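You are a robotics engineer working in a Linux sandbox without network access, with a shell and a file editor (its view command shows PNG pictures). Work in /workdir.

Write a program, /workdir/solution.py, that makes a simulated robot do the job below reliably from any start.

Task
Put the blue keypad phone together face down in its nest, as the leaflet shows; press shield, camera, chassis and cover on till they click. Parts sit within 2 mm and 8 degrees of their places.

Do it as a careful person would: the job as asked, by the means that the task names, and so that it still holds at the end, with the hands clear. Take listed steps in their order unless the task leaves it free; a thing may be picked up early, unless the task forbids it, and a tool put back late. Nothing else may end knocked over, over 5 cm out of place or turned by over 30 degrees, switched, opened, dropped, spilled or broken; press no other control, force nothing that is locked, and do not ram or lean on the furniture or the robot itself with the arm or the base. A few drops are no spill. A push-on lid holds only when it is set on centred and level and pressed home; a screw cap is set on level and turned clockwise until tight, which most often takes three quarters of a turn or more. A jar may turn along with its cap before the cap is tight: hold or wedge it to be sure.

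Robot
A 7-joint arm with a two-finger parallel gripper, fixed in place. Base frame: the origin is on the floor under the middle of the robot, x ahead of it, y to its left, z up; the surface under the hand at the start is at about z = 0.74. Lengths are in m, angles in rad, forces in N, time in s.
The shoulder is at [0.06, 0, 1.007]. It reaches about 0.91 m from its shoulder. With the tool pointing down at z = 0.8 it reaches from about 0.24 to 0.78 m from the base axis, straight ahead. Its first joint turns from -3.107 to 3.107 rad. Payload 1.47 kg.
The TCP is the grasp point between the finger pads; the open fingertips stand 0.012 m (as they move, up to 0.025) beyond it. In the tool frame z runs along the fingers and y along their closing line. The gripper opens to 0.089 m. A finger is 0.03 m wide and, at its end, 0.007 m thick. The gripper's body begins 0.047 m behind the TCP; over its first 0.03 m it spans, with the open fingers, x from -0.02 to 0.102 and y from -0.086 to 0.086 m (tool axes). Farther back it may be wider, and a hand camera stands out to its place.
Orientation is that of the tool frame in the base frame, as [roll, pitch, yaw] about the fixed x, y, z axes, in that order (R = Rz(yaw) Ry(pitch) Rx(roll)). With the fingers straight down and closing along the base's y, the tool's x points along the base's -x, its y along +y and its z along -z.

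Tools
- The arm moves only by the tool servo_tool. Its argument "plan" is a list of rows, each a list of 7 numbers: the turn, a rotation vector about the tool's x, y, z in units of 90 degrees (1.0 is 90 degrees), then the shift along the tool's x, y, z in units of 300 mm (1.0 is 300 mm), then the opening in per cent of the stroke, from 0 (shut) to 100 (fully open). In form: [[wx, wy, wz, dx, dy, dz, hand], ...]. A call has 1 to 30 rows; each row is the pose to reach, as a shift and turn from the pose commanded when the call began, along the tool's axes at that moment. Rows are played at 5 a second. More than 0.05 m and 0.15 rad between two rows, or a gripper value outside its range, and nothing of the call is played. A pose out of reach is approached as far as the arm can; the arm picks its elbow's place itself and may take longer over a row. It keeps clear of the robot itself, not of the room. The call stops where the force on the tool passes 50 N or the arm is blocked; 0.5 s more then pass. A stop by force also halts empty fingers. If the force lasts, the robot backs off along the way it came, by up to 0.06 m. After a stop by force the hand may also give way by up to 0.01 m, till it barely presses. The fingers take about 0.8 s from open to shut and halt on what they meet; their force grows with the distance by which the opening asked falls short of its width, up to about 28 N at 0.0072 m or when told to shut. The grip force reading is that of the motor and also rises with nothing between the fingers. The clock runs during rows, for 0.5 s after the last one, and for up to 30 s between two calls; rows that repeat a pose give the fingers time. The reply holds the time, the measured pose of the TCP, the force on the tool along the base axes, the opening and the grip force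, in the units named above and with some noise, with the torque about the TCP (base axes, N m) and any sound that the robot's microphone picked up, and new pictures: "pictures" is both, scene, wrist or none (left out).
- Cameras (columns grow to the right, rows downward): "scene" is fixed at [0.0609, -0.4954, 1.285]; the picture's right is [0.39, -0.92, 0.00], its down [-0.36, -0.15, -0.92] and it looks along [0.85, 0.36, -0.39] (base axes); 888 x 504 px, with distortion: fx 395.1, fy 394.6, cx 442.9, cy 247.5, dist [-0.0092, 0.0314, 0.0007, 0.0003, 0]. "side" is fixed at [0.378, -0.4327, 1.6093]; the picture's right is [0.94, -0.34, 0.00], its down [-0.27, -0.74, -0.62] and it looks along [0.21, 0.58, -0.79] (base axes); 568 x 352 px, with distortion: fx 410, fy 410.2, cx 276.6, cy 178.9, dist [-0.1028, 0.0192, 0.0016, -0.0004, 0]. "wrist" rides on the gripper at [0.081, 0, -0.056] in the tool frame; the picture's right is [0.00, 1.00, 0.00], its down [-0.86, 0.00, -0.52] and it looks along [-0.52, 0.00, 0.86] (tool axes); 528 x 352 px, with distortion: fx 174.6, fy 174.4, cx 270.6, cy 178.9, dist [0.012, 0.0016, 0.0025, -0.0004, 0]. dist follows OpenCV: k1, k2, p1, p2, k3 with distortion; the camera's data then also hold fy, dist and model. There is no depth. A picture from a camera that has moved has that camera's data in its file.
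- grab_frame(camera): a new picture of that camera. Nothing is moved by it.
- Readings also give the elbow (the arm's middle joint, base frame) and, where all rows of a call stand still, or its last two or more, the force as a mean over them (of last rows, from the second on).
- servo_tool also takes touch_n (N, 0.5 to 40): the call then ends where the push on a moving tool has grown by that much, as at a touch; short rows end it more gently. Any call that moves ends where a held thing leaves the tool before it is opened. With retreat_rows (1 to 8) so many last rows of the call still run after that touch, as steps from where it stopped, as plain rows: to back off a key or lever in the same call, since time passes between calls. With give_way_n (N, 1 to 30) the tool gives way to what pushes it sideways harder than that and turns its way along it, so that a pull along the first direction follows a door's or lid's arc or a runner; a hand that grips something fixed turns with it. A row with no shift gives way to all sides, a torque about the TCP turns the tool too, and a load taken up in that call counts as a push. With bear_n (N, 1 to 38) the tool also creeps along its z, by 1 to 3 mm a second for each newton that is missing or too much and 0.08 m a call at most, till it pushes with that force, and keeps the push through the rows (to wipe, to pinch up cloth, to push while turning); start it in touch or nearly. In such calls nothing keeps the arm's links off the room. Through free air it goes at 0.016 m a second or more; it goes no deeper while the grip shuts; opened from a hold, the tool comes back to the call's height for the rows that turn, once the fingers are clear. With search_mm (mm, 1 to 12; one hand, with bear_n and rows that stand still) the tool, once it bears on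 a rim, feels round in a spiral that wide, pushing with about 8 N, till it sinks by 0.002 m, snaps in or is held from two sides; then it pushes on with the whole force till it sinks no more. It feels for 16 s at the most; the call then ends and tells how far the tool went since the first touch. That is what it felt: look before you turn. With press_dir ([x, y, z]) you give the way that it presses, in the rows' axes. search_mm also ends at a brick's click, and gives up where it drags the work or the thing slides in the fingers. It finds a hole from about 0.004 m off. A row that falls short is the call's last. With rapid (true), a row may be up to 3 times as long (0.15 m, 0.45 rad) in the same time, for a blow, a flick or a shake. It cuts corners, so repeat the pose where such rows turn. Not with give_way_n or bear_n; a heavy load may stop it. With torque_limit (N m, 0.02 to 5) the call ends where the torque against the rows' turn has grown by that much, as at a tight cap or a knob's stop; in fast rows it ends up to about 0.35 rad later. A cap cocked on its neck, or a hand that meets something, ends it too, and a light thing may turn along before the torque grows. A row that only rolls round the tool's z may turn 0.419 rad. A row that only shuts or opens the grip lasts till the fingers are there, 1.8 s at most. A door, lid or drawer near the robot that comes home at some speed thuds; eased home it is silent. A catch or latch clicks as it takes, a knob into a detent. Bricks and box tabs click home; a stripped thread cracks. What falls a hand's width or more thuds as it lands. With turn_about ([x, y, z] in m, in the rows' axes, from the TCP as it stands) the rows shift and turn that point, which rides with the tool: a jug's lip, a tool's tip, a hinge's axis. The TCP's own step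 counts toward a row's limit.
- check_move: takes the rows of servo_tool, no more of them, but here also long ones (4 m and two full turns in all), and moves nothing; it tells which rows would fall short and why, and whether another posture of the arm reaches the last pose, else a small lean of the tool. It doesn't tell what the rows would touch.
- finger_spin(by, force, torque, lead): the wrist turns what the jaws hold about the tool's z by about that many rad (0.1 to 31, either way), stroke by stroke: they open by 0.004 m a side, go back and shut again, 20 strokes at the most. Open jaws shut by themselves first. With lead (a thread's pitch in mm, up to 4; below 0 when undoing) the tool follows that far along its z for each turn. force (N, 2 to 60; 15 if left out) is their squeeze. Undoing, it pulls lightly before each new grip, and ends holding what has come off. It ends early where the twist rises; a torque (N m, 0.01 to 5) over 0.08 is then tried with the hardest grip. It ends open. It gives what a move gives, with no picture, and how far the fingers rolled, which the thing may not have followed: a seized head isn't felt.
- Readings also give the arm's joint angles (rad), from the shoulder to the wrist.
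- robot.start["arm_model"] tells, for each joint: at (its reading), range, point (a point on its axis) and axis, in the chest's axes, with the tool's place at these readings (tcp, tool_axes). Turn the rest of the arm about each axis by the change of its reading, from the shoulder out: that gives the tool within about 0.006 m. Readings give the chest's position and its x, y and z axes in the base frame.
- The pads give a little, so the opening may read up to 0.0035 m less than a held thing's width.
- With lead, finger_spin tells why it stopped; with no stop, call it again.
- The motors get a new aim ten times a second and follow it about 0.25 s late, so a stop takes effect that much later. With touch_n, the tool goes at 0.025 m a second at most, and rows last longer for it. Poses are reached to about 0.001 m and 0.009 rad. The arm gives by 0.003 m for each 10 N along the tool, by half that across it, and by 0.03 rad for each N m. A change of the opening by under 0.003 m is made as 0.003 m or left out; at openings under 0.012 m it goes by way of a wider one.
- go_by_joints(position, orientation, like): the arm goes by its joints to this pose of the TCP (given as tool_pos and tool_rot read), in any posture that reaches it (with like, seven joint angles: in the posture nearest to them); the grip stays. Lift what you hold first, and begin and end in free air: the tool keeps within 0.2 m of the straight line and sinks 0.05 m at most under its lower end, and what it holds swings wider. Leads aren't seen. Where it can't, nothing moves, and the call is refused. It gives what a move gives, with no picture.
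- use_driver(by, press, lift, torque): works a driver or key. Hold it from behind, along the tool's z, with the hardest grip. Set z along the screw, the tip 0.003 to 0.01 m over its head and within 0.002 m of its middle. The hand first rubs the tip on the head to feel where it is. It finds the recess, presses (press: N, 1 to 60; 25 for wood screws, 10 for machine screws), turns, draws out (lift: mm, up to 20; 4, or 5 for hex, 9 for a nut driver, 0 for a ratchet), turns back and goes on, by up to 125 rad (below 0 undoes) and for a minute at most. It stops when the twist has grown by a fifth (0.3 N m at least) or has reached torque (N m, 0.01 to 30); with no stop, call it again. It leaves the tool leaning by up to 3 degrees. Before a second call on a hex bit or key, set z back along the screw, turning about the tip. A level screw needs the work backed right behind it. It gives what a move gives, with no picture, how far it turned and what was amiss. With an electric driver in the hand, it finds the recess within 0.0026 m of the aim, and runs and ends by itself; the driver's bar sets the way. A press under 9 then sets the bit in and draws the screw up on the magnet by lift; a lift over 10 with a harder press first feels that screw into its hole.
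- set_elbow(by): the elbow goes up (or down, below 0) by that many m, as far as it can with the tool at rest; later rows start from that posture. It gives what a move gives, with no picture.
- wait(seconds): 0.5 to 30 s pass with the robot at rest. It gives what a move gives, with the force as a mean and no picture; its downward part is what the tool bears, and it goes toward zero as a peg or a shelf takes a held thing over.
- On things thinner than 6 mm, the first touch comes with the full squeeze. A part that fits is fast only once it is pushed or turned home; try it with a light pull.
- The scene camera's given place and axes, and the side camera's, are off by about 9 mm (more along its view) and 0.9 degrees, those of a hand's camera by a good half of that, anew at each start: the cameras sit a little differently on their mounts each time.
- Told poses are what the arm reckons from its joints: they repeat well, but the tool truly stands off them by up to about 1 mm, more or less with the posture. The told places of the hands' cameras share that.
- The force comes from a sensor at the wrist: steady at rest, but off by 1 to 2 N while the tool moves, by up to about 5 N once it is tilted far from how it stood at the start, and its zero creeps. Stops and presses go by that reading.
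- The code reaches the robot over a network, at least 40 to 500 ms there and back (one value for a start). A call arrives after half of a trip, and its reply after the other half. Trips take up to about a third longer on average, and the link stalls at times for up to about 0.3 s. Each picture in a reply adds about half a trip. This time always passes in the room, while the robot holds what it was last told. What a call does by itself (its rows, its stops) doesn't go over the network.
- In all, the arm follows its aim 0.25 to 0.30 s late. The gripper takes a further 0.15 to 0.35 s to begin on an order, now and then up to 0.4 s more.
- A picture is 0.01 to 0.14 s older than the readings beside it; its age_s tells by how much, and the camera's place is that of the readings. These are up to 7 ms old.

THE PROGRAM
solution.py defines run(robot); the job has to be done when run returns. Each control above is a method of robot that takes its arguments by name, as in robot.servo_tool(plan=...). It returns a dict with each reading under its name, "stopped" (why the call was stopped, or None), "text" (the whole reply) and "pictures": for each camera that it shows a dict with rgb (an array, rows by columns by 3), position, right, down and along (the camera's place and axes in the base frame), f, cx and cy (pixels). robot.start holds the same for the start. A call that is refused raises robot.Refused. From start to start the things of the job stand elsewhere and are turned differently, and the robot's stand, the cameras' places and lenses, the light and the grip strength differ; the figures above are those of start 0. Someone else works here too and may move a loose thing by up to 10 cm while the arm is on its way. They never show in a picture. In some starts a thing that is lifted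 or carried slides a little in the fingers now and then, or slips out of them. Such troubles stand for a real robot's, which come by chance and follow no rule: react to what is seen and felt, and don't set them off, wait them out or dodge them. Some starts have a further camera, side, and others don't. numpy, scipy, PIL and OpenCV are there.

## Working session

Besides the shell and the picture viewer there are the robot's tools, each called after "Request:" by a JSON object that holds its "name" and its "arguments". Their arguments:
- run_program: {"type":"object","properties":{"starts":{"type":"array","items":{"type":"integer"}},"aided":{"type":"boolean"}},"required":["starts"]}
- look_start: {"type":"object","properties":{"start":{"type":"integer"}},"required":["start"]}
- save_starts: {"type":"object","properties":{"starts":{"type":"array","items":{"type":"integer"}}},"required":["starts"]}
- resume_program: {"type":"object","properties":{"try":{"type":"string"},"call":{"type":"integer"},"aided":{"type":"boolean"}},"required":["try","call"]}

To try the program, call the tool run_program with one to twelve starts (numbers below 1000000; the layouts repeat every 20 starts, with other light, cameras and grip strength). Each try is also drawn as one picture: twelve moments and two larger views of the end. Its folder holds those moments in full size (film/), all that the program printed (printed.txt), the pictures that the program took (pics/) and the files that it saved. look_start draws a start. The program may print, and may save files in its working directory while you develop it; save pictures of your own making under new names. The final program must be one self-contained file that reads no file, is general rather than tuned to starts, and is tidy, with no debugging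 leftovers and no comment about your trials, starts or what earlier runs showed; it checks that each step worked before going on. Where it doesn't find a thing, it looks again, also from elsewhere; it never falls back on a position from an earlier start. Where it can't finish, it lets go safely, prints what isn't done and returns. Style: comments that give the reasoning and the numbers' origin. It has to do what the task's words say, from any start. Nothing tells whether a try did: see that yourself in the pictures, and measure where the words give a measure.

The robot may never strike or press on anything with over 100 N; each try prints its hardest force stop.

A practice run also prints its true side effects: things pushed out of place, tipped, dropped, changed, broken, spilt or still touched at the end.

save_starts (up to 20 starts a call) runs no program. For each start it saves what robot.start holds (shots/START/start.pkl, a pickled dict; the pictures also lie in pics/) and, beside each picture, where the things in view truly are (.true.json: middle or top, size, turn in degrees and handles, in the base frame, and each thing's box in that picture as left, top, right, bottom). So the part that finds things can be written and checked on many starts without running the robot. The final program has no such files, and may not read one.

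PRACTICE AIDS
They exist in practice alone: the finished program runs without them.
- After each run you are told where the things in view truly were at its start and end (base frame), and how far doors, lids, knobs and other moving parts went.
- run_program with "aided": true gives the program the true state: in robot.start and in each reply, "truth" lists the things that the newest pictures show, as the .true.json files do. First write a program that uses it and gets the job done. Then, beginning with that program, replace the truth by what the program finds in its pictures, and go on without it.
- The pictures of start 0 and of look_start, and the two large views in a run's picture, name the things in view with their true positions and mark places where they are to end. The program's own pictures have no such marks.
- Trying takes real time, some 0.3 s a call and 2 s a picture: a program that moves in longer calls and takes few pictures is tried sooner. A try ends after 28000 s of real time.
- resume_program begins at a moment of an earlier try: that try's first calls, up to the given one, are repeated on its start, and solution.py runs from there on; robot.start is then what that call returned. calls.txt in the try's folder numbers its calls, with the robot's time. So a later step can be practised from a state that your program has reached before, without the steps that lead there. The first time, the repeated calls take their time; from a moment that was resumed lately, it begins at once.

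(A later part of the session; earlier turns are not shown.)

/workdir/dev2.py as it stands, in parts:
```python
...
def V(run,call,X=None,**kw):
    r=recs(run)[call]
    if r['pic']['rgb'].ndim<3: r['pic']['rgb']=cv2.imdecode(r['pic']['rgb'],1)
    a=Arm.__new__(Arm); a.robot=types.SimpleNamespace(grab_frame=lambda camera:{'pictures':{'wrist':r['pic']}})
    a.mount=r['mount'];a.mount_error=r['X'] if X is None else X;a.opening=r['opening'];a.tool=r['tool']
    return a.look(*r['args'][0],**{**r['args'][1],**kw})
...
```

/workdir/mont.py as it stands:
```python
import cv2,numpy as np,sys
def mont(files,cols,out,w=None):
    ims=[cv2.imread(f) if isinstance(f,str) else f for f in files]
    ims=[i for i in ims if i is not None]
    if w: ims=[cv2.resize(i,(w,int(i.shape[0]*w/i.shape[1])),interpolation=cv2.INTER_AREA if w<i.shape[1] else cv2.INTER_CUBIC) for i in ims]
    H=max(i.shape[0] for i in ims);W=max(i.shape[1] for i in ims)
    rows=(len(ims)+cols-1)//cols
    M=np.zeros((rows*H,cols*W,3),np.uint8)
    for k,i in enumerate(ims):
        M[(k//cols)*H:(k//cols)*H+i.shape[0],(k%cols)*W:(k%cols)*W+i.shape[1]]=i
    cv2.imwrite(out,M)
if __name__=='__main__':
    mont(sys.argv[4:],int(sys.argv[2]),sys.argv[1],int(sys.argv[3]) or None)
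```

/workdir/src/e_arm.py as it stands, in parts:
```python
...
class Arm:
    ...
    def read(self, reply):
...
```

Request:
{"name": "run_program", "arguments": {"starts": [139,159,179,199,130,131,133,134,135,136,137,138], "aided": true}}

```text
start 139: the program ran to its end; ended at 1171 s after 579 calls; force stops 0; side effects: none; picture: runs/051_start139/film.png
truly, at the start (base frame, m): blue front shell middle [0.265, 0.547, 0.756], turned -61.0 degrees; white number pad middle [0.621, 0.41, 0.755], turned -45.0 degrees; green menu pad middle [0.466, 0.353, 0.755], turned -45.0 degrees; long green board middle [0.179, 0.7, 0.754], turned -61.0 degrees; small screen module middle [0.568, 0.463, 0.754], turned -45.0 degrees; white torch module middle [0.59, 0.332, 0.755], turned -45.0 degrees; coin motor middle [0.627, 0.296, 0.755], turned -45.0 degrees; ringer speaker middle [0.519, 0.3, 0.755], turned -45.0 degrees; yellow sim card middle [0.57, 0.25, 0.753], turned -45.0 degrees; small grey battery middle [0.377, 0.619, 0.756], turned -61.0 degrees; steel board shield middle [0.676, 0.356, 0.755], turned -45.0 degrees; rear chassis middle [0.222, 0.623, 0.757], turned -61.0 degrees; blue battery cover middle [0.313, 0.732, 0.756], turned 29.0 degrees; module rest middle [0.574, 0.356, 0.746], turned -45.0 degrees
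truly, at the end (base frame, m): blue front shell middle [0.489, 0.556, 0.757], turned -45.0 degrees; white number pad middle [0.465, 0.532, 0.756], turned -45.0 degrees; green menu pad middle [0.485, 0.552, 0.756], turned -45.0 degrees; long green board middle [0.489, 0.556, 0.76], turned -45.0 degrees; small screen module middle [0.506, 0.573, 0.757], turned -45.0 degrees; white torch module middle [0.533, 0.579, 0.762], turned -45.0 degrees; coin motor middle [0.512, 0.6, 0.761], turned -54.0 degrees; ringer speaker middle [0.457, 0.523, 0.762], turned -45.0 degrees; yellow sim card middle [0.483, 0.55, 0.76], turned -45.0 degrees; small grey battery middle [0.482, 0.549, 0.765], turned -45.0 degrees; steel board shield middle [0.508, 0.575, 0.761], turned -45.0 degrees; rear chassis middle [0.489, 0.556, 0.761], turned -45.0 degrees; blue battery cover middle [0.489, 0.556, 0.766], turned -45.0 degrees; module rest middle [0.574, 0.355, 0.746], turned -45.0 degrees; housing rest middle [0.27, 0.65, 0.746], turned -61.0 degrees; leaflet middle [0.654, 0.721, 0.873], turned -44.0 degrees

start 159: the program ran to its end; ended at 1121 s after 540 calls; force stops 0; side effects: none; picture: runs/051_start159/film.png
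truly, at the start (base frame, m): blue front shell middle [0.265, 0.547, 0.756], turned -61.0 degrees; white number pad middle [0.621, 0.41, 0.755], turned -45.0 degrees; green menu pad middle [0.466, 0.353, 0.755], turned -45.0 degrees; long green board middle [0.179, 0.7, 0.754], turned -61.0 degrees; small screen module middle [0.568, 0.463, 0.754], turned -45.0 degrees; ringer speaker middle [0.519, 0.3, 0.755], turned -45.0 degrees; yellow sim card middle [0.57, 0.25, 0.753], turned -45.0 degrees; small grey battery middle [0.377, 0.619, 0.756], turned -61.0 degrees; steel board shield middle [0.676, 0.356, 0.755], turned -45.0 degrees; rear chassis middle [0.222, 0.623, 0.757], turned -61.0 degrees; blue battery cover middle [0.313, 0.732, 0.756], turned 29.0 degrees
truly, at the end (base frame, m): blue front shell middle [0.489, 0.556, 0.757], turned -45.0 degrees; white number pad middle [0.465, 0.532, 0.756], turned -45.0 degrees; green menu pad middle [0.485, 0.552, 0.756], turned -45.0 degrees; long green board middle [0.489, 0.556, 0.76], turned -45.0 degrees; small screen module middle [0.506, 0.573, 0.757], turned -45.0 degrees; ringer speaker middle [0.456, 0.523, 0.762], turned -45.0 degrees; yellow sim card middle [0.482, 0.549, 0.76], turned -45.0 degrees; small grey battery middle [0.483, 0.549, 0.765], turned -45.0 degrees; steel board shield middle [0.508, 0.575, 0.761], turned -44.0 degrees; rear chassis middle [0.489, 0.556, 0.761], turned -45.0 degrees; blue battery cover middle [0.489, 0.556, 0.766], turned -45.0 degrees; module rest middle [0.574, 0.356, 0.746], turned -45.0 degrees; housing rest middle [0.27, 0.65, 0.746], turned -61.0 degrees; leaflet middle [0.654, 0.721, 0.873], turned -44.0 degrees

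start 179: the program ran to its end; ended at 1082 s after 521 calls; force stops 0; side effects: none; picture: runs/051_start179/film.png
truly, at the start (base frame, m): blue front shell middle [0.265, 0.546, 0.756], turned -61.0 degrees; white number pad middle [0.621, 0.41, 0.755], turned -45.0 degrees; green menu pad middle [0.466, 0.353, 0.755], turned -45.0 degrees; long green board middle [0.179, 0.7, 0.754], turned -61.0 degrees; small screen module middle [0.568, 0.463, 0.754], turned -45.0 degrees; black earpiece middle [0.515, 0.407, 0.754], turned -45.0 degrees; ringer speaker middle [0.519, 0.3, 0.755], turned -45.0 degrees; yellow sim card middle [0.57, 0.249, 0.753], turned -45.0 degrees; small grey battery middle [0.377, 0.619, 0.756], turned -61.0 degrees; steel board shield middle [0.676, 0.356, 0.755], turned -45.0 degrees; rear chassis middle [0.222, 0.623, 0.757], turned -61.0 degrees; blue battery cover middle [0.313, 0.732, 0.756], turned 29.0 degrees
truly, at the end (base frame, m): blue front shell middle [0.489, 0.556, 0.757], turned -45.0 degrees; white number pad middle [0.465, 0.532, 0.756], turned -45.0 degrees; green menu pad middle [0.485, 0.552, 0.756], turned -45.0 degrees; long green board middle [0.489, 0.556, 0.76], turned -45.0 degrees; small screen module middle [0.506, 0.573, 0.757], turned -45.0 degrees; ringer speaker middle [0.456, 0.523, 0.762], turned -44.0 degrees; yellow sim card middle [0.482, 0.549, 0.76], turned -45.0 degrees; small grey battery middle [0.482, 0.55, 0.765], turned -45.0 degrees; steel board shield middle [0.508, 0.575, 0.761], turned -45.0 degrees; rear chassis middle [0.489, 0.556, 0.761], turned -45.0 degrees; blue battery cover middle [0.489, 0.556, 0.766], turned -45.0 degrees; module rest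 middle [0.574, 0.355, 0.746], turned -45.0 degrees; housing rest middle [0.27, 0.65, 0.746], turned -61.0 degrees; leaflet middle [0.655, 0.721, 0.873], turned -44.0 degrees

start 199: the program ran to its end; ended at 693 s after 353 calls; force stops 0; side effects: none; picture: runs/051_start199/film.png
truly, at the start (base frame, m): blue front shell middle [0.265, 0.546, 0.756], turned -61.0 degrees; white number pad middle [0.621, 0.41, 0.755], turned -45.0 degrees; green menu pad middle [0.466, 0.353, 0.755], turned -45.0 degrees; long green board middle [0.179, 0.7, 0.754], turned -61.0 degrees; small screen module middle [0.568, 0.463, 0.754], turned -45.0 degrees; black earpiece middle [0.515, 0.407, 0.754], turned -45.0 degrees; ringer speaker middle [0.519, 0.3, 0.755], turned -45.0 degrees; yellow sim card middle [0.57, 0.249, 0.753], turned -45.0 degrees; small grey battery middle [0.377, 0.619, 0.756], turned -61.0 degrees; steel board shield middle [0.676, 0.356, 0.755], turned -45.0 degrees; rear chassis middle [0.222, 0.623, 0.757], turned -61.0 degrees; blue battery cover middle [0.313, 0.732, 0.756], turned 29.0 degrees; module rest middle [0.574, 0.355, 0.746], turned -45.0 degrees
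truly, at the end (base frame, m): blue front shell middle [0.489, 0.556, 0.757], turned -45.0 degrees; white number pad middle [0.466, 0.532, 0.756], turned -45.0 degrees; green menu pad middle [0.485, 0.552, 0.756], turned -45.0 degrees; long green board middle [0.489, 0.556, 0.76], turned -44.0 degrees; small screen module middle [0.507, 0.573, 0.757], turned -44.0 degrees; white torch module middle [0.516, 0.39, 0.751], turned -128.0 degrees; coin motor middle [0.773, 0.303, 0.745], turned 179.0 degrees; ringer speaker middle [0.494, 0.367, 0.748], turned -50.0 degrees; yellow sim card middle [0.54, 0.317, 0.746], turned 119.0 degrees; small grey battery middle [0.377, 0.619, 0.756], turned -61.0 degrees; steel board shield middle [0.508, 0.575, 0.761], turned -45.0 degrees; square camera middle [0.522, 0.589, 0.762], turned -44.0 degrees; rear chassis middle [0.222, 0.623, 0.757], turned -61.0 degrees; blue battery cover middle [0.313, 0.732, 0.756], turned 29.0 degrees; module rest middle [0.57, 0.397, 0.746], turned -45.0 degrees; housing rest middle [0.27, 0.65, 0.746], turned -61.0 degrees
motor: the motor slipped out; trying again
Not done: the motor is out of reach. Still to be fitted: motor, torch, SIM, speaker, chassis, battery, cover

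start 130: the program ran to its end; ended at 1130 s after 553 calls; force stops 0; side effects: none; picture: runs/051_start130/film.png
truly, at the start (base frame, m): blue front shell middle [0.548, 0.066, 0.756], turned -83.0 degrees; white number pad middle [0.668, -0.287, 0.755], turned -100.0 degrees; green menu pad middle [0.533, -0.191, 0.755], turned -100.0 degrees; long green board middle [0.525, 0.241, 0.754], turned -83.0 degrees; small screen module middle [0.682, -0.213, 0.754], turned -100.0 degrees; black earpiece middle [0.606, -0.201, 0.754], turned -100.0 degrees; white torch module middle [0.587, -0.306, 0.755], turned -100.0 degrees; coin motor middle [0.578, -0.357, 0.755], turned -100.0 degrees; ringer speaker middle [0.52, -0.265, 0.755], turned -100.0 degrees; yellow sim card middle [0.507, -0.336, 0.753], turned -100.0 degrees; small grey battery middle [0.679, 0.092, 0.756], turned -83.0 degrees; steel board shield middle [0.655, -0.363, 0.755], turned -100.0 degrees; square camera middle [0.596, -0.254, 0.755], turned -100.0 degrees; rear chassis middle [0.537, 0.154, 0.757], turned -83.0 degrees; blue battery cover middle [0.662, 0.221, 0.756], turned 7.0 degrees; housing rest middle [0.591, 0.161, 0.746], turned -83.0 degrees
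truly, at the end (base frame, m): blue front shell middle [0.639, -0.053, 0.757], turned -90.0 degrees; white number pad middle [0.605, -0.053, 0.756], turned -90.0 degrees; green menu pad middle [0.633, -0.053, 0.756], turned -90.0 degrees; long green board middle [0.638, -0.053, 0.76], turned -90.0 degrees; small screen module middle [0.664, -0.053, 0.757], turned -90.0 degrees; black earpiece middle [0.69, -0.053, 0.757], turned -90.0 degrees; white torch module middle [0.685, -0.068, 0.762], turned -90.0 degrees; coin motor middle [0.685, -0.037, 0.761], turned -93.0 degrees; ringer speaker middle [0.592, -0.053, 0.762], turned -90.0 degrees; yellow sim card middle [0.629, -0.052, 0.76], turned -90.0 degrees; small grey battery middle [0.63, -0.053, 0.765], turned -90.0 degrees; steel board shield middle [0.665, -0.053, 0.761], turned -89.0 degrees; rear chassis middle [0.639, -0.053, 0.761], turned -90.0 degrees; blue battery cover middle [0.639, -0.053, 0.766], turned -90.0 degrees; housing rest middle [0.591, 0.161, 0.746], turned -83.0 degrees; module rest middle [0.597, -0.279, 0.746], turned -100.0 degrees

start 131: the program ran to its end; ended at 1185 s after 549 calls; force stops 0; side effects: none; picture: runs/051_start131/film.png
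truly, at the start (base frame, m): blue front shell middle [0.507, 0.085, 0.756], turned -94.0 degrees; white number pad middle [0.651, -0.228, 0.755], turned -87.0 degrees; green menu pad middle [0.497, -0.166, 0.755], turned -87.0 degrees; long green board middle [0.52, 0.26, 0.754], turned -94.0 degrees; small screen module middle [0.647, -0.153, 0.754], turned -87.0 degrees; black earpiece middle [0.57, -0.159, 0.754], turned -87.0 degrees; white torch module middle [0.576, -0.265, 0.755], turned -87.0 degrees; coin motor middle [0.579, -0.317, 0.755], turned -87.0 degrees; ringer speaker middle [0.502, -0.241, 0.755], turned -87.0 degrees; yellow sim card middle [0.506, -0.313, 0.753], turned -87.0 degrees; small grey battery middle [0.641, 0.084, 0.756], turned -94.0 degrees; steel board shield middle [0.656, -0.304, 0.755], turned -87.0 degrees; square camera middle [0.573, -0.212, 0.755], turned -87.0 degrees; rear chassis middle [0.514, 0.173, 0.757], turned -94.0 degrees; blue battery cover middle [0.65, 0.213, 0.756], turned -4.0 degrees; housing rest middle [0.569, 0.169, 0.746], turned -94.0 degrees
truly, at the end (base frame, m): blue front shell middle [0.639, -0.053, 0.757], turned -90.0 degrees; white number pad middle [0.605, -0.053, 0.756], turned -90.0 degrees; green menu pad middle [0.633, -0.053, 0.756], turned -90.0 degrees; long green board middle [0.639, -0.053, 0.76], turned -90.0 degrees; small screen module middle [0.663, -0.053, 0.757], turned -90.0 degrees; ringer speaker middle [0.593, -0.052, 0.762], turned -90.0 degrees; yellow sim card middle [0.629, -0.053, 0.76], turned -90.0 degrees; small grey battery middle [0.63, -0.053, 0.765], turned -90.0 degrees; steel board shield middle [0.666, -0.053, 0.761], turned -91.0 degrees; rear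 chassis middle [0.639, -0.053, 0.761], turned -90.0 degrees; blue battery cover middle [0.639, -0.053, 0.766], turned -90.0 degrees; module rest middle [0.58, -0.237, 0.746], turned -87.0 degrees; housing rest middle [0.569, 0.169, 0.746], turned -94.0 degrees; leaflet middle [0.87, -0.12, 0.873], turned -85.0 degrees

start 133: the program ran to its end; ended at 1094 s after 532 calls; force stops 0; side effects: none; picture: runs/051_start133/film.png
truly, at the start (base frame, m): blue front shell middle [0.602, 0.13, 0.756], turned -92.0 degrees; white number pad middle [0.629, -0.233, 0.755], turned -105.0 degrees; green menu pad middle [0.503, -0.127, 0.755], turned -105.0 degrees; long green board middle [0.608, 0.306, 0.754], turned -92.0 degrees; small screen module middle [0.649, -0.161, 0.754], turned -105.0 degrees; black earpiece middle [0.574, -0.143, 0.754], turned -105.0 degrees; white torch module middle [0.546, -0.245, 0.755], turned -105.0 degrees; coin motor middle [0.533, -0.295, 0.755], turned -105.0 degrees; ringer speaker middle [0.483, -0.199, 0.755], turned -105.0 degrees; yellow sim card middle [0.464, -0.269, 0.753], turned -105.0 degrees; small grey battery middle [0.735, 0.133, 0.756], turned -92.0 degrees; steel board shield middle [0.609, -0.308, 0.755], turned -105.0 degrees; square camera middle [0.56, -0.194, 0.755], turned -105.0 degrees; rear chassis middle [0.605, 0.218, 0.757], turned -92.0 degrees; blue battery cover middle [0.74, 0.263, 0.756], turned -2.0 degrees; housing rest middle [0.66, 0.216, 0.746], turned -92.0 degrees
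truly, at the end (base frame, m): blue front shell middle [0.639, -0.003, 0.757], turned -90.0 degrees; white number pad middle [0.605, -0.003, 0.756], turned -90.0 degrees; green menu pad middle [0.633, -0.003, 0.756], turned -90.0 degrees; long green board middle [0.639, -0.003, 0.76], turned -90.0 degrees; small screen module middle [0.664, -0.003, 0.757], turned -90.0 degrees; ringer speaker middle [0.592, -0.003, 0.762], turned -90.0 degrees; yellow sim card middle [0.63, -0.003, 0.76], turned -89.0 degrees; small grey battery middle [0.63, -0.003, 0.765], turned -91.0 degrees; steel board shield middle [0.666, -0.003, 0.761], turned -90.0 degrees; rear chassis middle [0.639, -0.003, 0.761], turned -90.0 degrees; blue battery cover middle [0.639, -0.003, 0.766], turned -90.0 degrees; module rest middle [0.558, -0.219, 0.746], turned -105.0 degrees; housing rest middle [0.66, 0.216, 0.746], turned -92.0 degrees; leaflet middle [0.913, -0.036, 0.873], turned -88.0 degrees

start 134: the program ran to its end; ended at 1182 s after 505 calls; force stops 0; side effects: none; picture: runs/051_start134/film.png
truly, at the start (base frame, m): blue front shell middle [0.52, 0.151, 0.756], turned -100.0 degrees; white number pad middle [0.686, -0.174, 0.755], turned -74.0 degrees; green menu pad middle [0.523, -0.149, 0.755], turned -74.0 degrees; long green board middle [0.551, 0.324, 0.754], turned -100.0 degrees; small screen module middle [0.665, -0.102, 0.754], turned -74.0 degrees; black earpiece middle [0.592, -0.126, 0.754], turned -74.0 degrees; white torch module middle [0.622, -0.228, 0.755], turned -74.0 degrees; coin motor middle [0.636, -0.277, 0.755], turned -74.0 degrees; ringer speaker middle [0.544, -0.221, 0.755], turned -74.0 degrees; yellow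 sim card middle [0.564, -0.29, 0.753], turned -74.0 degrees; small grey battery middle [0.652, 0.136, 0.756], turned -100.0 degrees; steel board shield middle [0.708, -0.248, 0.755], turned -74.0 degrees; rear chassis middle [0.535, 0.238, 0.757], turned -100.0 degrees; blue battery cover middle [0.675, 0.264, 0.756], turned -10.0 degrees; module rest middle [0.619, -0.199, 0.746], turned -74.0 degrees
truly, at the end (base frame, m): blue front shell middle [0.639, -0.003, 0.757], turned -90.0 degrees; white number pad middle [0.605, -0.003, 0.756], turned -90.0 degrees; green menu pad middle [0.633, -0.003, 0.756], turned -90.0 degrees; long green board middle [0.639, -0.003, 0.76], turned -90.0 degrees; small screen module middle [0.664, -0.003, 0.757], turned -90.0 degrees; white torch module middle [0.686, -0.018, 0.762], turned -90.0 degrees; coin motor middle [0.685, 0.012, 0.761], turned -90.0 degrees; ringer speaker middle [0.593, -0.003, 0.762], turned -90.0 degrees; yellow sim card middle [0.63, -0.003, 0.76], turned -90.0 degrees; small grey battery middle [0.63, -0.003, 0.765], turned -90.0 degrees; steel board shield middle [0.666, -0.003, 0.761], turned -90.0 degrees; rear chassis middle [0.639, -0.003, 0.761], turned -90.0 degrees; blue battery cover middle [0.639, -0.003, 0.766], turned -90.0 degrees; module rest middle [0.619, -0.199, 0.746], turned -74.0 degrees; housing rest middle [0.59, 0.228, 0.746], turned -100.0 degrees; leaflet middle [0.918, -0.001, 0.873], turned -91.0 degrees

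start 135: the program ran to its end; ended at 1168 s after 544 calls; force stops 0; side effects: none; picture: runs/051_start135/film.png
truly, at the start (base frame, m): blue front shell middle [0.406, 0.546, 0.756], turned -42.0 degrees; white number pad middle [0.704, 0.313, 0.755], turned -39.0 degrees; green menu pad middle [0.555, 0.241, 0.755], turned -39.0 degrees; long green board middle [0.276, 0.665, 0.754], turned -42.0 degrees; small screen module middle [0.646, 0.36, 0.754], turned -39.0 degrees; black earpiece middle [0.599, 0.3, 0.754], turned -39.0 degrees; white torch module middle [0.681, 0.232, 0.755], turned -39.0 degrees; ringer speaker middle [0.613, 0.194, 0.755], turned -39.0 degrees; yellow sim card middle [0.668, 0.148, 0.753], turned -39.0 degrees; small grey battery middle [0.489, 0.649, 0.756], turned -42.0 degrees; steel board shield middle [0.764, 0.264, 0.755], turned -39.0 degrees; square camera middle [0.64, 0.266, 0.755], turned -39.0 degrees; rear chassis middle [0.341, 0.605, 0.757], turned -42.0 degrees; blue battery cover middle [0.394, 0.737, 0.756], turned 48.0 degrees
truly, at the end (base frame, m): blue front shell middle [0.524, 0.45, 0.757], turned -45.0 degrees; white number pad middle [0.5, 0.426, 0.756], turned -45.0 degrees; green menu pad middle [0.52, 0.446, 0.756], turned -45.0 degrees; long green board middle [0.524, 0.45, 0.76], turned -45.0 degrees; small screen module middle [0.542, 0.467, 0.757], turned -45.0 degrees; white torch module middle [0.568, 0.472, 0.762], turned -45.0 degrees; ringer speaker middle [0.491, 0.417, 0.762], turned -46.0 degrees; yellow sim card middle [0.518, 0.443, 0.76], turned -45.0 degrees; small grey battery middle [0.518, 0.443, 0.765], turned -45.0 degrees; steel board shield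 middle [0.543, 0.469, 0.761], turned -45.0 degrees; rear chassis middle [0.524, 0.45, 0.761], turned -45.0 degrees; blue battery cover middle [0.524, 0.45, 0.766], turned -45.0 degrees; module rest middle [0.662, 0.254, 0.746], turned -39.0 degrees; housing rest middle [0.378, 0.646, 0.746], turned -42.0 degrees; leaflet middle [0.732, 0.653, 0.873], turned -44.0 degrees

start 136: the program ran to its end; ended at 1188 s after 535 calls; force stops 0; side effects: none; picture: runs/051_start136/film.png
truly, at the start (base frame, m): blue front shell middle [0.307, 0.593, 0.756], turned -40.0 degrees; white number pad middle [0.597, 0.351, 0.755], turned -59.0 degrees; green menu pad middle [0.433, 0.334, 0.755], turned -59.0 degrees; long green board middle [0.173, 0.707, 0.754], turned -40.0 degrees; small screen module middle [0.559, 0.415, 0.754], turned -59.0 degrees; ringer speaker middle [0.472, 0.269, 0.755], turned -59.0 degrees; yellow sim card middle [0.509, 0.208, 0.753], turned -59.0 degrees; small grey battery middle [0.387, 0.7, 0.756], turned -40.0 degrees; steel board shield middle [0.637, 0.285, 0.755], turned -59.0 degrees; rear chassis middle [0.24, 0.65, 0.757], turned -40.0 degrees; blue battery cover middle [0.288, 0.784, 0.756], turned 50.0 degrees; module rest middle [0.538, 0.31, 0.746], turned -59.0 degrees
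truly, at the end (base frame, m): blue front shell middle [0.454, 0.52, 0.757], turned -45.0 degrees; white number pad middle [0.43, 0.497, 0.756], turned -45.0 degrees; green menu pad middle [0.45, 0.517, 0.756], turned -45.0 degrees; long green board middle [0.454, 0.52, 0.76], turned -45.0 degrees; small screen module middle [0.471, 0.538, 0.757], turned -45.0 degrees; ringer speaker middle [0.421, 0.487, 0.762], turned -45.0 degrees; yellow sim card middle [0.447, 0.513, 0.76], turned -45.0 degrees; small grey battery middle [0.447, 0.514, 0.765], turned -46.0 degrees; steel board shield middle [0.473, 0.539, 0.761], turned -45.0 degrees; rear chassis middle [0.454, 0.52, 0.761], turned -45.0 degrees; blue battery cover middle [0.454, 0.52, 0.766], turned -45.0 degrees; module rest middle [0.538, 0.31, 0.746], turned -59.0 degrees; housing rest middle [0.275, 0.693, 0.746], turned -40.0 degrees; leaflet middle [0.709, 0.63, 0.873], turned -49.0 degrees

start 137: the program ran to its end; ended at 1069 s after 519 calls; force stops 0; side effects: none; picture: runs/051_start137/film.png
truly, at the start (base frame, m): blue front shell middle [0.356, 0.484, 0.756], turned -30.0 degrees; white number pad middle [0.707, 0.327, 0.755], turned -39.0 degrees; green menu pad middle [0.558, 0.254, 0.755], turned -39.0 degrees; long green board middle [0.204, 0.572, 0.754], turned -30.0 degrees; small screen module middle [0.649, 0.374, 0.754], turned -39.0 degrees; black earpiece middle [0.602, 0.313, 0.754], turned -39.0 degrees; white torch module middle [0.684, 0.246, 0.755], turned -39.0 degrees; coin motor middle [0.725, 0.214, 0.755], turned -39.0 degrees; ringer speaker middle [0.617, 0.207, 0.755], turned -39.0 degrees; yellow sim card middle [0.673, 0.162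, 0.753], turned -39.0 degrees; small grey battery middle [0.416, 0.603, 0.756], turned -30.0 degrees; steel board shield middle [0.767, 0.278, 0.755], turned -39.0 degrees; square camera middle [0.643, 0.28, 0.755], turned -39.0 degrees; rear chassis middle [0.28, 0.528, 0.757], turned -30.0 degrees; blue battery cover middle [0.303, 0.668, 0.756], turned 60.0 degrees; housing rest middle [0.307, 0.575, 0.746], turned -30.0 degrees
truly, at the end (base frame, m): blue front shell middle [0.524, 0.449, 0.757], turned -45.0 degrees; white number pad middle [0.501, 0.426, 0.756], turned -45.0 degrees; green menu pad middle [0.521, 0.446, 0.756], turned -45.0 degrees; long green board middle [0.524, 0.45, 0.76], turned -45.0 degrees; small screen module middle [0.542, 0.467, 0.757], turned -45.0 degrees; black earpiece middle [0.561, 0.486, 0.757], turned -45.0 degrees; white torch module middle [0.568, 0.472, 0.762], turned -45.0 degrees; coin motor middle [0.546, 0.493, 0.761], turned -44.0 degrees; ringer speaker middle [0.491, 0.417, 0.762], turned -45.0 degrees; yellow sim card middle [0.518, 0.443, 0.76], turned -44.0 degrees; small grey battery middle [0.518, 0.443, 0.765], turned -45.0 degrees; steel board shield middle [0.543, 0.469, 0.761], turned -44.0 degrees; square camera middle [0.557, 0.483, 0.762], turned -45.0 degrees; rear chassis middle [0.524, 0.449, 0.761], turned -45.0 degrees; blue battery cover middle [0.524, 0.449, 0.766], turned -45.0 degrees; module rest middle [0.666, 0.268, 0.746], turned -39.0 degrees

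start 138: the program ran to its end; ended at 1064 s after 525 calls; force stops 0; side effects: none; picture: runs/051_start138/film.png
truly, at the start (base frame, m): blue front shell middle [0.586, 0.149, 0.756], turned -93.0 degrees; white number pad middle [0.681, -0.125, 0.755], turned -75.0 degrees; green menu pad middle [0.518, -0.096, 0.755], turned -75.0 degrees; long green board middle [0.595, 0.324, 0.754], turned -93.0 degrees; small screen module middle [0.661, -0.053, 0.754], turned -75.0 degrees; black earpiece middle [0.587, -0.074, 0.754], turned -75.0 degrees; white torch module middle [0.615, -0.177, 0.755], turned -75.0 degrees; coin motor middle [0.628, -0.227, 0.755], turned -75.0 degrees; ringer speaker middle [0.537, -0.168, 0.755], turned -75.0 degrees; yellow sim card middle [0.555, -0.238, 0.753], turned -75.0 degrees; small grey battery middle [0.719, 0.15, 0.756], turned -93.0 degrees; steel board shield middle [0.7, -0.199, 0.755], turned -75.0 degrees; square camera middle [0.601, -0.125, 0.755], turned -75.0 degrees; rear chassis middle [0.59, 0.236, 0.757], turned -93.0 degrees; blue battery cover middle [0.725, 0.28, 0.756], turned -3.0 degrees; housing rest middle [0.645, 0.234, 0.746], turned -93.0 degrees
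truly, at the end (base frame, m): blue front shell middle [0.639, 0.046, 0.757], turned -90.0 degrees; white number pad middle [0.605, 0.047, 0.756], turned -90.0 degrees; green menu pad middle [0.633, 0.047, 0.756], turned -90.0 degrees; long green board middle [0.638, 0.047, 0.76], turned -90.0 degrees; small screen module middle [0.664, 0.047, 0.757], turned -90.0 degrees; black earpiece middle [0.69, 0.046, 0.757], turned -90.0 degrees; white torch module middle [0.685, 0.032, 0.762], turned -91.0 degrees; coin motor middle [0.685, 0.062, 0.761], turned -90.0 degrees; ringer speaker middle [0.592, 0.047, 0.762], turned -90.0 degrees; yellow sim card middle [0.629, 0.047, 0.76], turned -90.0 degrees; small grey battery middle [0.63, 0.046, 0.765], turned -90.0 degrees; steel board shield middle [0.665, 0.047, 0.761], turned -90.0 degrees; square camera middle [0.685, 0.047, 0.762], turned -89.0 degrees; rear chassis middle [0.639, 0.046, 0.761], turned -90.0 degrees; blue battery cover middle [0.639, 0.046, 0.766], turned -90.0 degrees; module rest middle [0.612, -0.148, 0.746], turned -75.0 degrees
```

```bash
cd /workdir && cp -r src src_v8 && python st.py 051; sed -n '/INSTALL motor/,$p' runs/051_start199/log.txt
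```

```text
051_start130 | screen:#196 !! MOVED earpiece [690. -54. 757. 0.] -> [690. -52. 757
051_start131 | board:#221 !! rub [-1.82 -0.79 0. ] -0.51
051_start133
051_start134
051_start135
051_start136 | board:#210 !! rub [-1.31 0.86 0. ] 0.66 | cover:#497 STOP stopped in row 5: the held thing left the tool; th
051_start137 | camera:#275 !! ground -4.00
051_start138
051_start139 | camera:#281 !! square [-0.1 1.6 0.3] [-0.21 0.13 0.23 0.02] | camera:#297 CLICK False | camera:#323 !! square [-0.6 1. 0.2] [ 0.23 -0.34 0.01 0.01] | battery:#508 !! ground -4.00
051_start159 | earpiece:#150 !! rub [-1.36 -1.57 0. ] 1.72 | camera:#288 !! square [ 0.4 0. -1. ] [ 0.14 -0.02 0.43 -0.01]
051_start179 | camera:#290 !! square [-0.2 0.2 -0.2] [-0.22 -0.15 -0.28 -0.02]
051_start199 | camera:#289 !! ground -4.00 | camera:#312 !! square [0.7 0.1 0.1] [-0.22 0.18 -0.06 -0.03] | camera:#328 CLICK False | motor:#337 !! ground -4.00 | motor:#340 !! MOVED SIM [570. 249. 753. 0.] -> [568. 249. 753. 0.] | motor:#340 !! MOVED speaker [519. 300. 755. 0.] -> [517. 300. 755. | motor:#343 !! Hitch the motor slipped out TRUE [773, 303] yaw 179. | motor:#347 !! MOVED torch [590. 332. 755. 0.] -> [516. 390. 751. 9 | motor:#347 !! MOVED SIM [568. 249. 753. 0.] -> [540. 317. 746. 180 | motor:#347 !! MOVED speaker [517. 300. 755. 0.] -> [494. 367. 748.
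screen     spot>=0.85 next<=0.39 close>=0.85 slant>=0.82 seat>=0.73 whole>=0.81 off 0.51/1.12 pat -0.73..0.07 
earpiece   spot>=0.84 next<=0.56 close>=0.83 slant>=0.84 seat>=0.87 whole>=0.78 off 1.03/1.32 pat -0.34..0.56 
number pad spot>=0.80 next<=0.55 close>=0.86 slant>=0.92 seat>=0.94 whole>=0.69 off 0.57/0.83 pat -0.14..0.32 
camera     spot>=0.85 next<=0.59 close>=0.81 slant>=0.87 seat>=0.53 whole>=0.62 off 0.21/1.23 pat 1.12..1.52 [8, 13, 13, 13, 13, 13, 13, 13, 13, 13, 18, 38, 38]
speaker    spot>=0.76 next<=0.43 close>=0.84 slant>=0.86 seat>=0.73 whole>=0.54 off 0.45/1.24 pat -0.09..0.33 
torch      spot>=0.83 next<=0.62 close>=0.80 slant>=0.83 seat>=0.93 whole>=0.56 off 0.53/0.82 pat -0.60..0.14 
motor      spot>=0.57 next<=0.53 close>=0.14 slant>=0.36 seat>=0.89 whole>=0.51 off 0.32/0.61 pat -0.64..0.09 
chassis    spot>=0.75 next<=0.39 close>=0.76 slant>=0.77 seat>=0.57 whole>=0.69 off 0.44/0.71 pat 1.04..1.48 [18, 23, 23, 23, 23, 23, 23, 28, 28, 28, 33]
board      spot>=0.71 next<=0.38 close>=0.74 slant>=0.59 seat>=0.66 whole>=0.84 off 0.49/1.25 pat -0.49..1.61 
cover      spot>=0.66 next<=0.29 close>=0.56 slant>=0.56 seat>=0.46 whole>=0.64 off 1.35/2.36 pat 1.06..1.41 [18, 18, 18, 18, 18, 23, 23, 23, 28, 28, 28]
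battery    spot>=0.74 next<=0.55 close>=0.72 slant>=0.69 seat>=0.78 whole>=0.58 off 0.40/0.87 pat -0.22..0.59 
shield     spot>=0.65 next<=0.51 close>=0.61 slant>=0.72 seat>=0.79 whole>=0.66 off 0.29/0.42 pat 1.06..1.37 [13, 18, 18, 18, 18, 23, 23, 23, 23, 28, 28, 33]
SIM        spot>=0.60 next<=0.31 close>=0.76 slant>=0.77 seat>=0.79 whole>=0.56 off 0.44/0.76 pat -0.08..0.36 
menu pad   spot>=0.56 next<=0.43 close>=0.60 slant>=0.62 seat>=0.91 whole>=0.57 off 0.27/0.69 pat -0.24..0.44 
shell      spot>=0.52 next<=0.42 close>=0.70 slant>=0.63 seat>=0.62 whole>=0.00 off 0.48/0.74 pat -0.25..0.37 
#329 #### INSTALL motor t=632 cpu=92 ['joint angles: [0.84, 1.155, 0.155, 0.822, -0.192, 0.981, 0.199]'] [ 0. -0.  0.  0. -0.  0.]
#329 grip motor 0 -7 0.00
#331   whole 0.54 0.34 [-0.96 -0.03  0.78] in nest [-0.6  -0.16  0.76]
#331   carrier 0.56 0.28 [ 0.07  0.   -0.02]
#331 grip motor 0 -7 0.00
#333 == motor 0.87 [626.67 294.80 752.44 -44.45°] TRUE [627, 295] yaw -45.0 tilt 0 z [753, 757]
#333 grip motor 0 -7 0.00
#335   located 0.66 0.46 [ 0.03  0.08 -0.9   0.   -0.    0.  ] TRUE [627, 295] yaw -45.0 tilt 0 z [753, 757]
#337   !! ground -4.00
#339   gripped 11.20 14.10 [ 0.4 -0.1 -0.1] [-0.06 -0.58 -0.34  0.14]
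#340   !! MOVED SIM [570. 249. 753.   0.] -> [568. 249. 753.   0.]
#340   !! MOVED speaker [519. 300. 755.   0.] -> [517. 300. 755.   0.]
#340   in grip TRUE [629, 298] yaw -45.0 tilt 90 z [746, 756] [626.68 294.81 752.44 -44.29°]
#343   hover [-0.02  0.    9.73  0.01] [0.8 0.6 0.1]
#343   !! Hitch the motor slipped out TRUE [773, 303] yaw 179.0 tilt 90 z [740, 750]
#347   !! MOVED torch [590. 332. 755.   0.] -> [516. 390. 751.  90.]
#347   !! MOVED SIM [568. 249. 753.   0.] -> [540. 317. 746. 180.]
#347   !! MOVED speaker [517. 300. 755.   0.] -> [494. 367. 748.   0.]
#347 == motor 0.14 [511.17 604.86 752.44 -44.55°] TRUE [773, 303] yaw 179.0 tilt 90 z [740, 750]
#349   stray motor 0.58 [-1.69 72.76  6.  ] [539.48 607.64 759.44 -44.55°] TRUE [773, 303] yaw 179.0 tilt 90 z [740, 750]
#349   stray motor 0.42 [-2.79 10.51  6.  ] [494.75 564.32 759.44 -44.55°] TRUE [773, 303] yaw 179.0 tilt 90 z [740, 750]
#351 == motor 0.63 [540.66 607.24 759.44 -44.55°] TRUE [773, 303] yaw 179.0 tilt 90 z [740, 750]
#351 grip motor 0.65 0 0.60
#353 END menupad*[0,-6,2,0]numberpad*[0,-34,2,0]earpiece*[0,51,3,0]screen*[0,24,3,0]board*[0,0,6,0]shield*[0,27,7,0]camera*[0,47,8,0]
```

View /workdir/runs/051_start199/film.png

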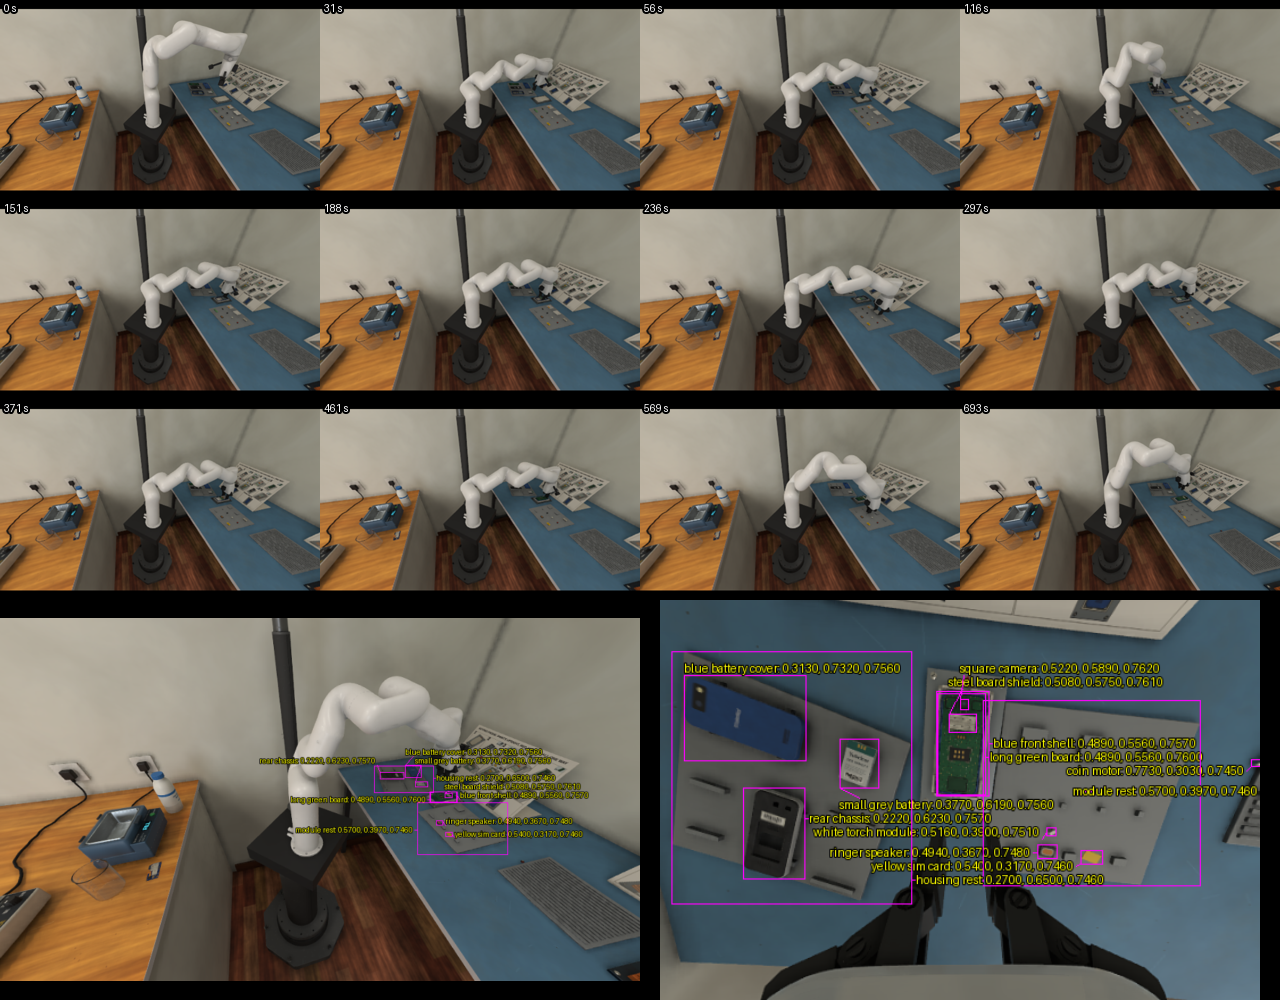

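```bash
cd /workdir && ls runs/051_start199/ | head -80 | tr '\n' ' '; sed -n 330,346p runs/051_start199/calls.txt | cut -c1-260; sed -n '/INSTALL camera/,/INSTALL motor/p' runs/051_start199/log.txt; grep -h -A0 'gripped' runs/051*/log.txt | awk '{print $3}' | sort -n | uniq -c | tr '\n' ' '; cat > /tmp/a.py <<'E'
exec(open('dev2.py').read())
ims=[]
for c in (333,335,340):
    v=V('051_start199',c)
    im=np.clip(v.rgb,0,255).astype(np.uint8)[:,:,::-1]
    ims.append(cv2.resize(im[20:330,150:400],None,fx=2.3,fy=2.3,interpolation=cv2.INTER_CUBIC))
cv2.imwrite('/tmp/m.png',np.hstack(ims))
E
python /tmp/a.py
```

```text
calls.txt film film.png log.txt ov_042_shell_a0.jpg ov_044_shell_b0.jpg ov_048_shell_c0.jpg ov_059_shell_f0.jpg ov_069_menu-pad_a0.jpg ov_071_menu-pad_b0.jpg ov_077_menu-pad_c0.jpg ov_090_menu-pad_f0.jpg ov_100_number-pad_a0.jpg ov_102_number-pad_b0.jpg ov_108_number-pad_c0.jpg ov_123_number-pad_f0.jpg ov_134_earpiece_a0.jpg ov_136_earpiece_b0.jpg ov_140_earpiece_c0.jpg ov_151_earpiece_f0.jpg ov_161_screen_a0.jpg ov_163_screen_b0.jpg ov_167_screen_c0.jpg ov_193_screen_f0.jpg ov_201_menu-pad_f0.jpg ov_203_number-pad_f0.jpg ov_205_earpiece_f0.jpg ov_209_board_a0.jpg ov_211_board_b0.jpg ov_216_board_c0.jpg ov_229_board_f0.jpg ov_245_shield_a0.jpg ov_247_shield_b0.jpg ov_251_shield_c0.jpg ov_270_shield_f0.jpg ov_285_camera_a0.jpg ov_287_camera_b0.jpg ov_292_camera_c0.jpg ov_300_camera_f0.jpg ov_333_motor_a0.jpg ov_335_motor_b0.jpg ov_340_motor_c0.jpg ov_347_motor_a0.jpg ov_351_motor_a0.jpg pics printed.txt solution.py states.pkl views.pkl 330 636.4 s servo_tool
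331 636.5 s grab_frame
332 642.4 s servo_tool
333 642.5 s grab_frame
334 644.3 s servo_tool
335 644.4 s grab_frame
336 647.2 s servo_tool
337 648.4 s servo_tool
338 650.1 s servo_tool
339 656.5 s servo_tool
340 656.6 s grab_frame
341 658.8 s servo_tool
342 663.8 s servo_tool
343 665.5 s servo_tool
344 668.1 s servo_tool
345 669.6 s servo_tool
346 673.8 s servo_tool
#281 #### INSTALL camera t=547 cpu=88 ['joint angles: [0.962, 1.107, -0.11, 0.887, 0.101, 1.052, 1.658]'] [-0.  0. -0. -0. -0.  0.]
#281 grip camera 0.25 0 0.00
#283   whole 0.75 1.00 [ 0.04 -0.98  0.06] in nest [ 0.14 -0.08  0.04]
#283   carrier 0.75 0.89 [-0.01 -0.02  0.26]
#283 grip camera 0.15 0 0.00
#285 == camera 0.85 [552.49 368.86 752.44 -46.51°] TRUE [553, 369] yaw -45.0 tilt 0 z [753, 758]
#285 grip camera 0.15 0 0.00
#287   located 0.92 0.92 [ 0.05  0.04 -0.93 -0.   -0.    0.8 ] TRUE [553, 369] yaw -45.0 tilt 0 z [753, 758]
#289   !! ground -4.00
#291   gripped 9.20 19.20 [0.2 0.  0.4] [-0.18  0.33  0.14 -0.09]
#292   in grip TRUE [553, 370] yaw -47.0 tilt 0 z [753, 758] [552.21 369.15 752.44 -46.53°]
#295   hover [ 0.04 -0.14  6.55  0.01] [ 0.1  0.1 -0.1]
#295   before release [522.75 587.44 765.18 -45.03°] 9.20 19.20
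#300   score 0.65 [-0.01 -0.19  0.    0.   -0.    0.  ]
#300   whole 0.74 1.00 [ 0.22 -0.04 -0.06] in nest [ 0.36 -0.12 -0.02]
#300   carrier 0.77 0.84 [-0.06 -0.02  0.34]
#300   RESULT 0.65 [-0.16 -0.15 -0.02] 0.16 TRUE [522, 588] yaw -41.0 tilt 0 z [761, 765]
#312   !! square [0.7 0.1 0.1] [-0.22  0.18 -0.06 -0.03]
#313   squared 9.20 [0.6 0.3 0. ]
#321   PAT 1.30 0.01 [0.4 0.3 2.1]
#322   press 8 -0.40 [-0.1  0.4  6.3]
#323   press 13 -1.40 [-1.1 -0.5 11.2]
#324   press 18 -1.40 [-2.9 -2.9 17.1]
#325   press 23 -1.50 [-3.9 -5.  22.4]
#326   press 28 -1.50 [-3.7 -4.6 27.2]
#327   press 33 -1.50 [-4.5 -5.8 32.8]
#328   press 38 -1.50 [-5.5 -6.2 37.5]
#328   CLICK False
#329    TEXT ['heard: snap']
#329 #### INSTALL motor t=632 cpu=92 ['joint angles: [0.84, 1.155, 0.155, 0.822, -0.192, 0.981, 0.199]'] [ 0. -0.  0.  0. -0.  0.]
    173        1 7.90       6 8.00       2 8.10       2 8.20       2 8.70       4 8.80       3 8.90       1 9.00       2 9.20       1 9.50       5 9.60       5 9.70       1 11.20       3 15.90       6 16.00       3 16.10       2 21.80       1 21.90       3 22.00       5 22.10       1 24.70       9 24.80       1 25.00       3 29.90       8 30.00       1 30.10       2 33.90       8 34.00       1 34.10       2 41.10       5 41.20       5 41.30       2 41.90      10 42.00       8 42.10       4 42.20       2 47.10       5 47.20       3 47.30       1 47.40       1 47.60       3 53.80      18 54.00      12 54.10       1 54.30 
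```

View /tmp/m.png

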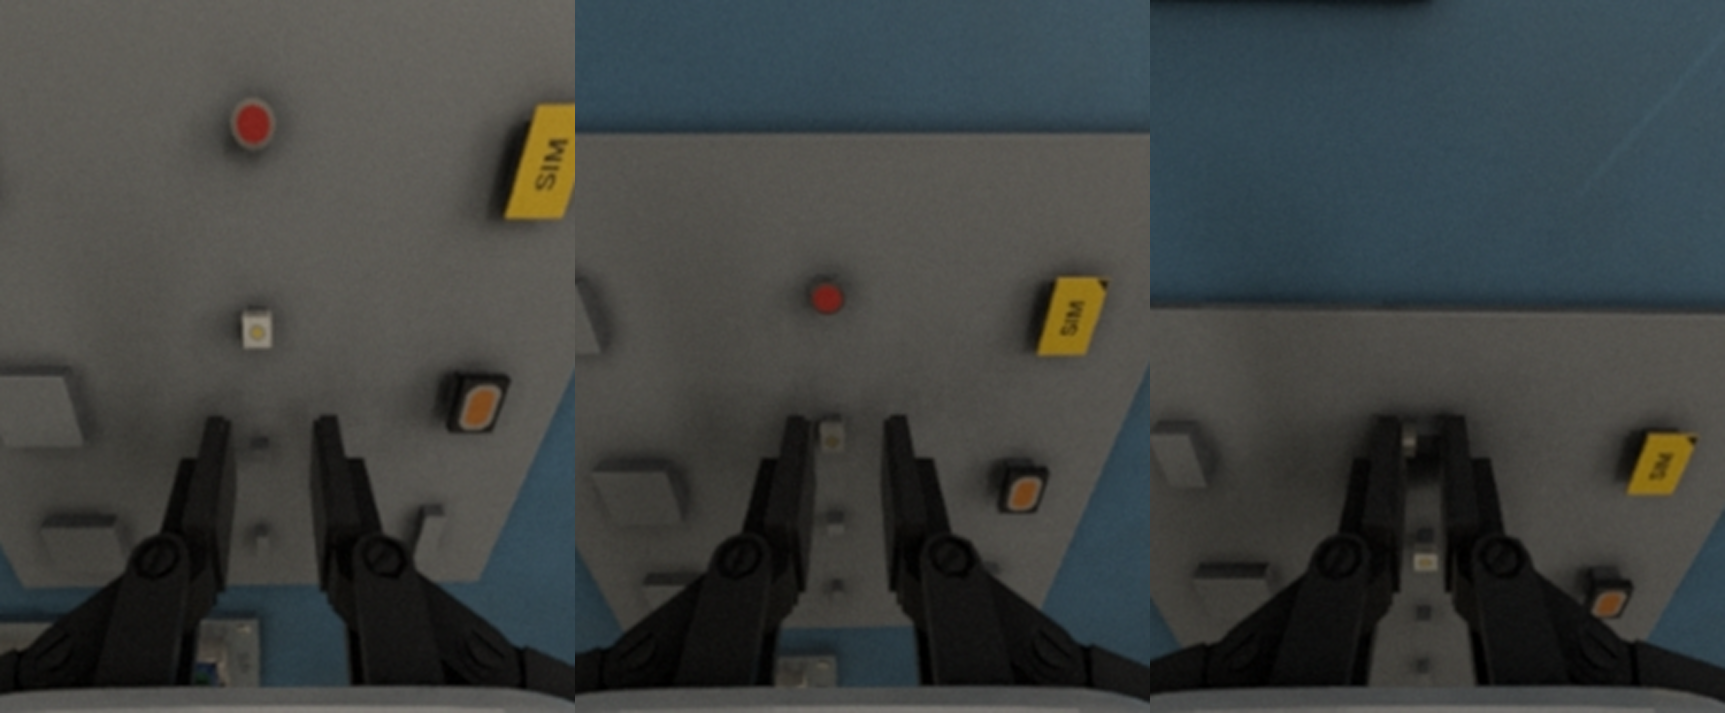

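```bash
cd /workdir && cat x_peek.py; cat > solution.py <<'E'
import cv2
def run(robot):
    print(robot.start['text'][:700].split('truth')[0])
    o=robot.grab_frame(camera='wrist')
    for t in o['truth']:
        if t['name'] in('coin motor','module rest','yellow sim card'): print(t['name'],t['centre'],t.get('tilt'))
E
```

```text
import numpy as np, pickle
def run(robot):
    s=robot.start
    print('tool',s['tool_pos'],s['tool_rot'],s['opening'],s['contact_force'])
    def peek(tag):
        r=robot.grab_frame(camera='wrist')
        print(tag,' | '.join('%s %s %s t%s %s'%(t['name'].split()[-1],[round(1000*c) for c in t['centre']],t.get('yaw'),t.get('tilt'),[round(1000*c) for c in t.get('foot_top_z')]) for t in r.get('truth') or [] if any(k in t['name'] for k in ('chassis','sim','speaker','shell','green board'))))
    peek('hover')
    for w in (54.6,59):
        r=robot.servo_tool(plan=[[0,0,0,0,0,0,100*w/88.8]]*5)
        print(r['tool_pos'],r['opening'],r['grip_force'],r['contact_force'],r['stopped'])
        peek(w)
```

Request:
{"name": "resume_program", "arguments": {"try": "051_start199", "call": 337, "aided": true}}

```text
start 199: the program ran to its end; ended at 649 s after 1 calls; force stops 0; side effects: kp rest right is still touched; picture: runs/052_start199/film.png
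truly, at the start (base frame, m): blue front shell middle [0.265, 0.546, 0.756], turned -61.0 degrees; white number pad middle [0.621, 0.41, 0.755], turned -45.0 degrees; green menu pad middle [0.466, 0.353, 0.755], turned -45.0 degrees; long green board middle [0.179, 0.7, 0.754], turned -61.0 degrees; small screen module middle [0.568, 0.463, 0.754], turned -45.0 degrees; black earpiece middle [0.515, 0.407, 0.754], turned -45.0 degrees; ringer speaker middle [0.519, 0.3, 0.755], turned -45.0 degrees; yellow sim card middle [0.57, 0.249, 0.753], turned -45.0 degrees; small grey battery middle [0.377, 0.619, 0.756], turned -61.0 degrees; steel board shield middle [0.676, 0.356, 0.755], turned -45.0 degrees; rear chassis middle [0.222, 0.623, 0.757], turned -61.0 degrees; blue battery cover middle [0.313, 0.732, 0.756], turned 29.0 degrees; module rest middle [0.574, 0.355, 0.746], turned -45.0 degrees
truly, at the end (base frame, m): blue front shell middle [0.489, 0.556, 0.757], turned -45.0 degrees; white number pad middle [0.466, 0.532, 0.756], turned -45.0 degrees; green menu pad middle [0.485, 0.552, 0.756], turned -45.0 degrees; long green board middle [0.489, 0.556, 0.76], turned -44.0 degrees; small screen module middle [0.507, 0.573, 0.757], turned -44.0 degrees; white torch module middle [0.587, 0.33, 0.755], turned -46.0 degrees; coin motor middle [0.627, 0.296, 0.751], turned -45.0 degrees; ringer speaker middle [0.515, 0.299, 0.755], turned -46.0 degrees; yellow sim card middle [0.566, 0.247, 0.753], turned -46.0 degrees; small grey battery middle [0.377, 0.619, 0.756], turned -61.0 degrees; steel board shield middle [0.508, 0.575, 0.761], turned -45.0 degrees; rear chassis middle [0.222, 0.623, 0.757], turned -61.0 degrees; blue battery cover middle [0.313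, 0.732, 0.756], turned 29.0 degrees; module rest middle [0.571, 0.353, 0.746], turned -46.0 degrees; ribbed rest middle [0.857, 0.216, 0.745], turned -45.0 degrees; leaflet middle [0.655, 0.721, 0.873], turned -44.0 degrees
time: 648.4
tool_pos: [0.618, 0.2952, 0.7709]
tool_rot: [3.126, -0.005, -0.778]
contact_force: [0.3, 0.8, 0.2]
moment: [-0.13, 0.02, 0.01]
opening: 0.0209
grip_force: 0.1
joint angles: [0.59, 0.794, -0.133, 1.468, 0.108, 0.901, 1.208]
elbow: [0.2679, 0.1308, 1.1751]
joints allow a turn about the tool's z of: [2.094, -4.712]
chest position: [0.0, -0.0001, 1.007]
chest axes: [[1.0, 0.0, 0.0], [0.0, 1.0, 0.0], [0.0, 0.0, 1.0]]
stopped in row 3: the force on the tool changed by as much as was asked; the commanded pose now lies on the row's line, as far along as the tool got
coin motor [0.627, 0.296, 0.751] 90
yellow sim card [0.566, 0.247, 0.753] 0
module rest [0.571, 0.353, 0.746] 0
```

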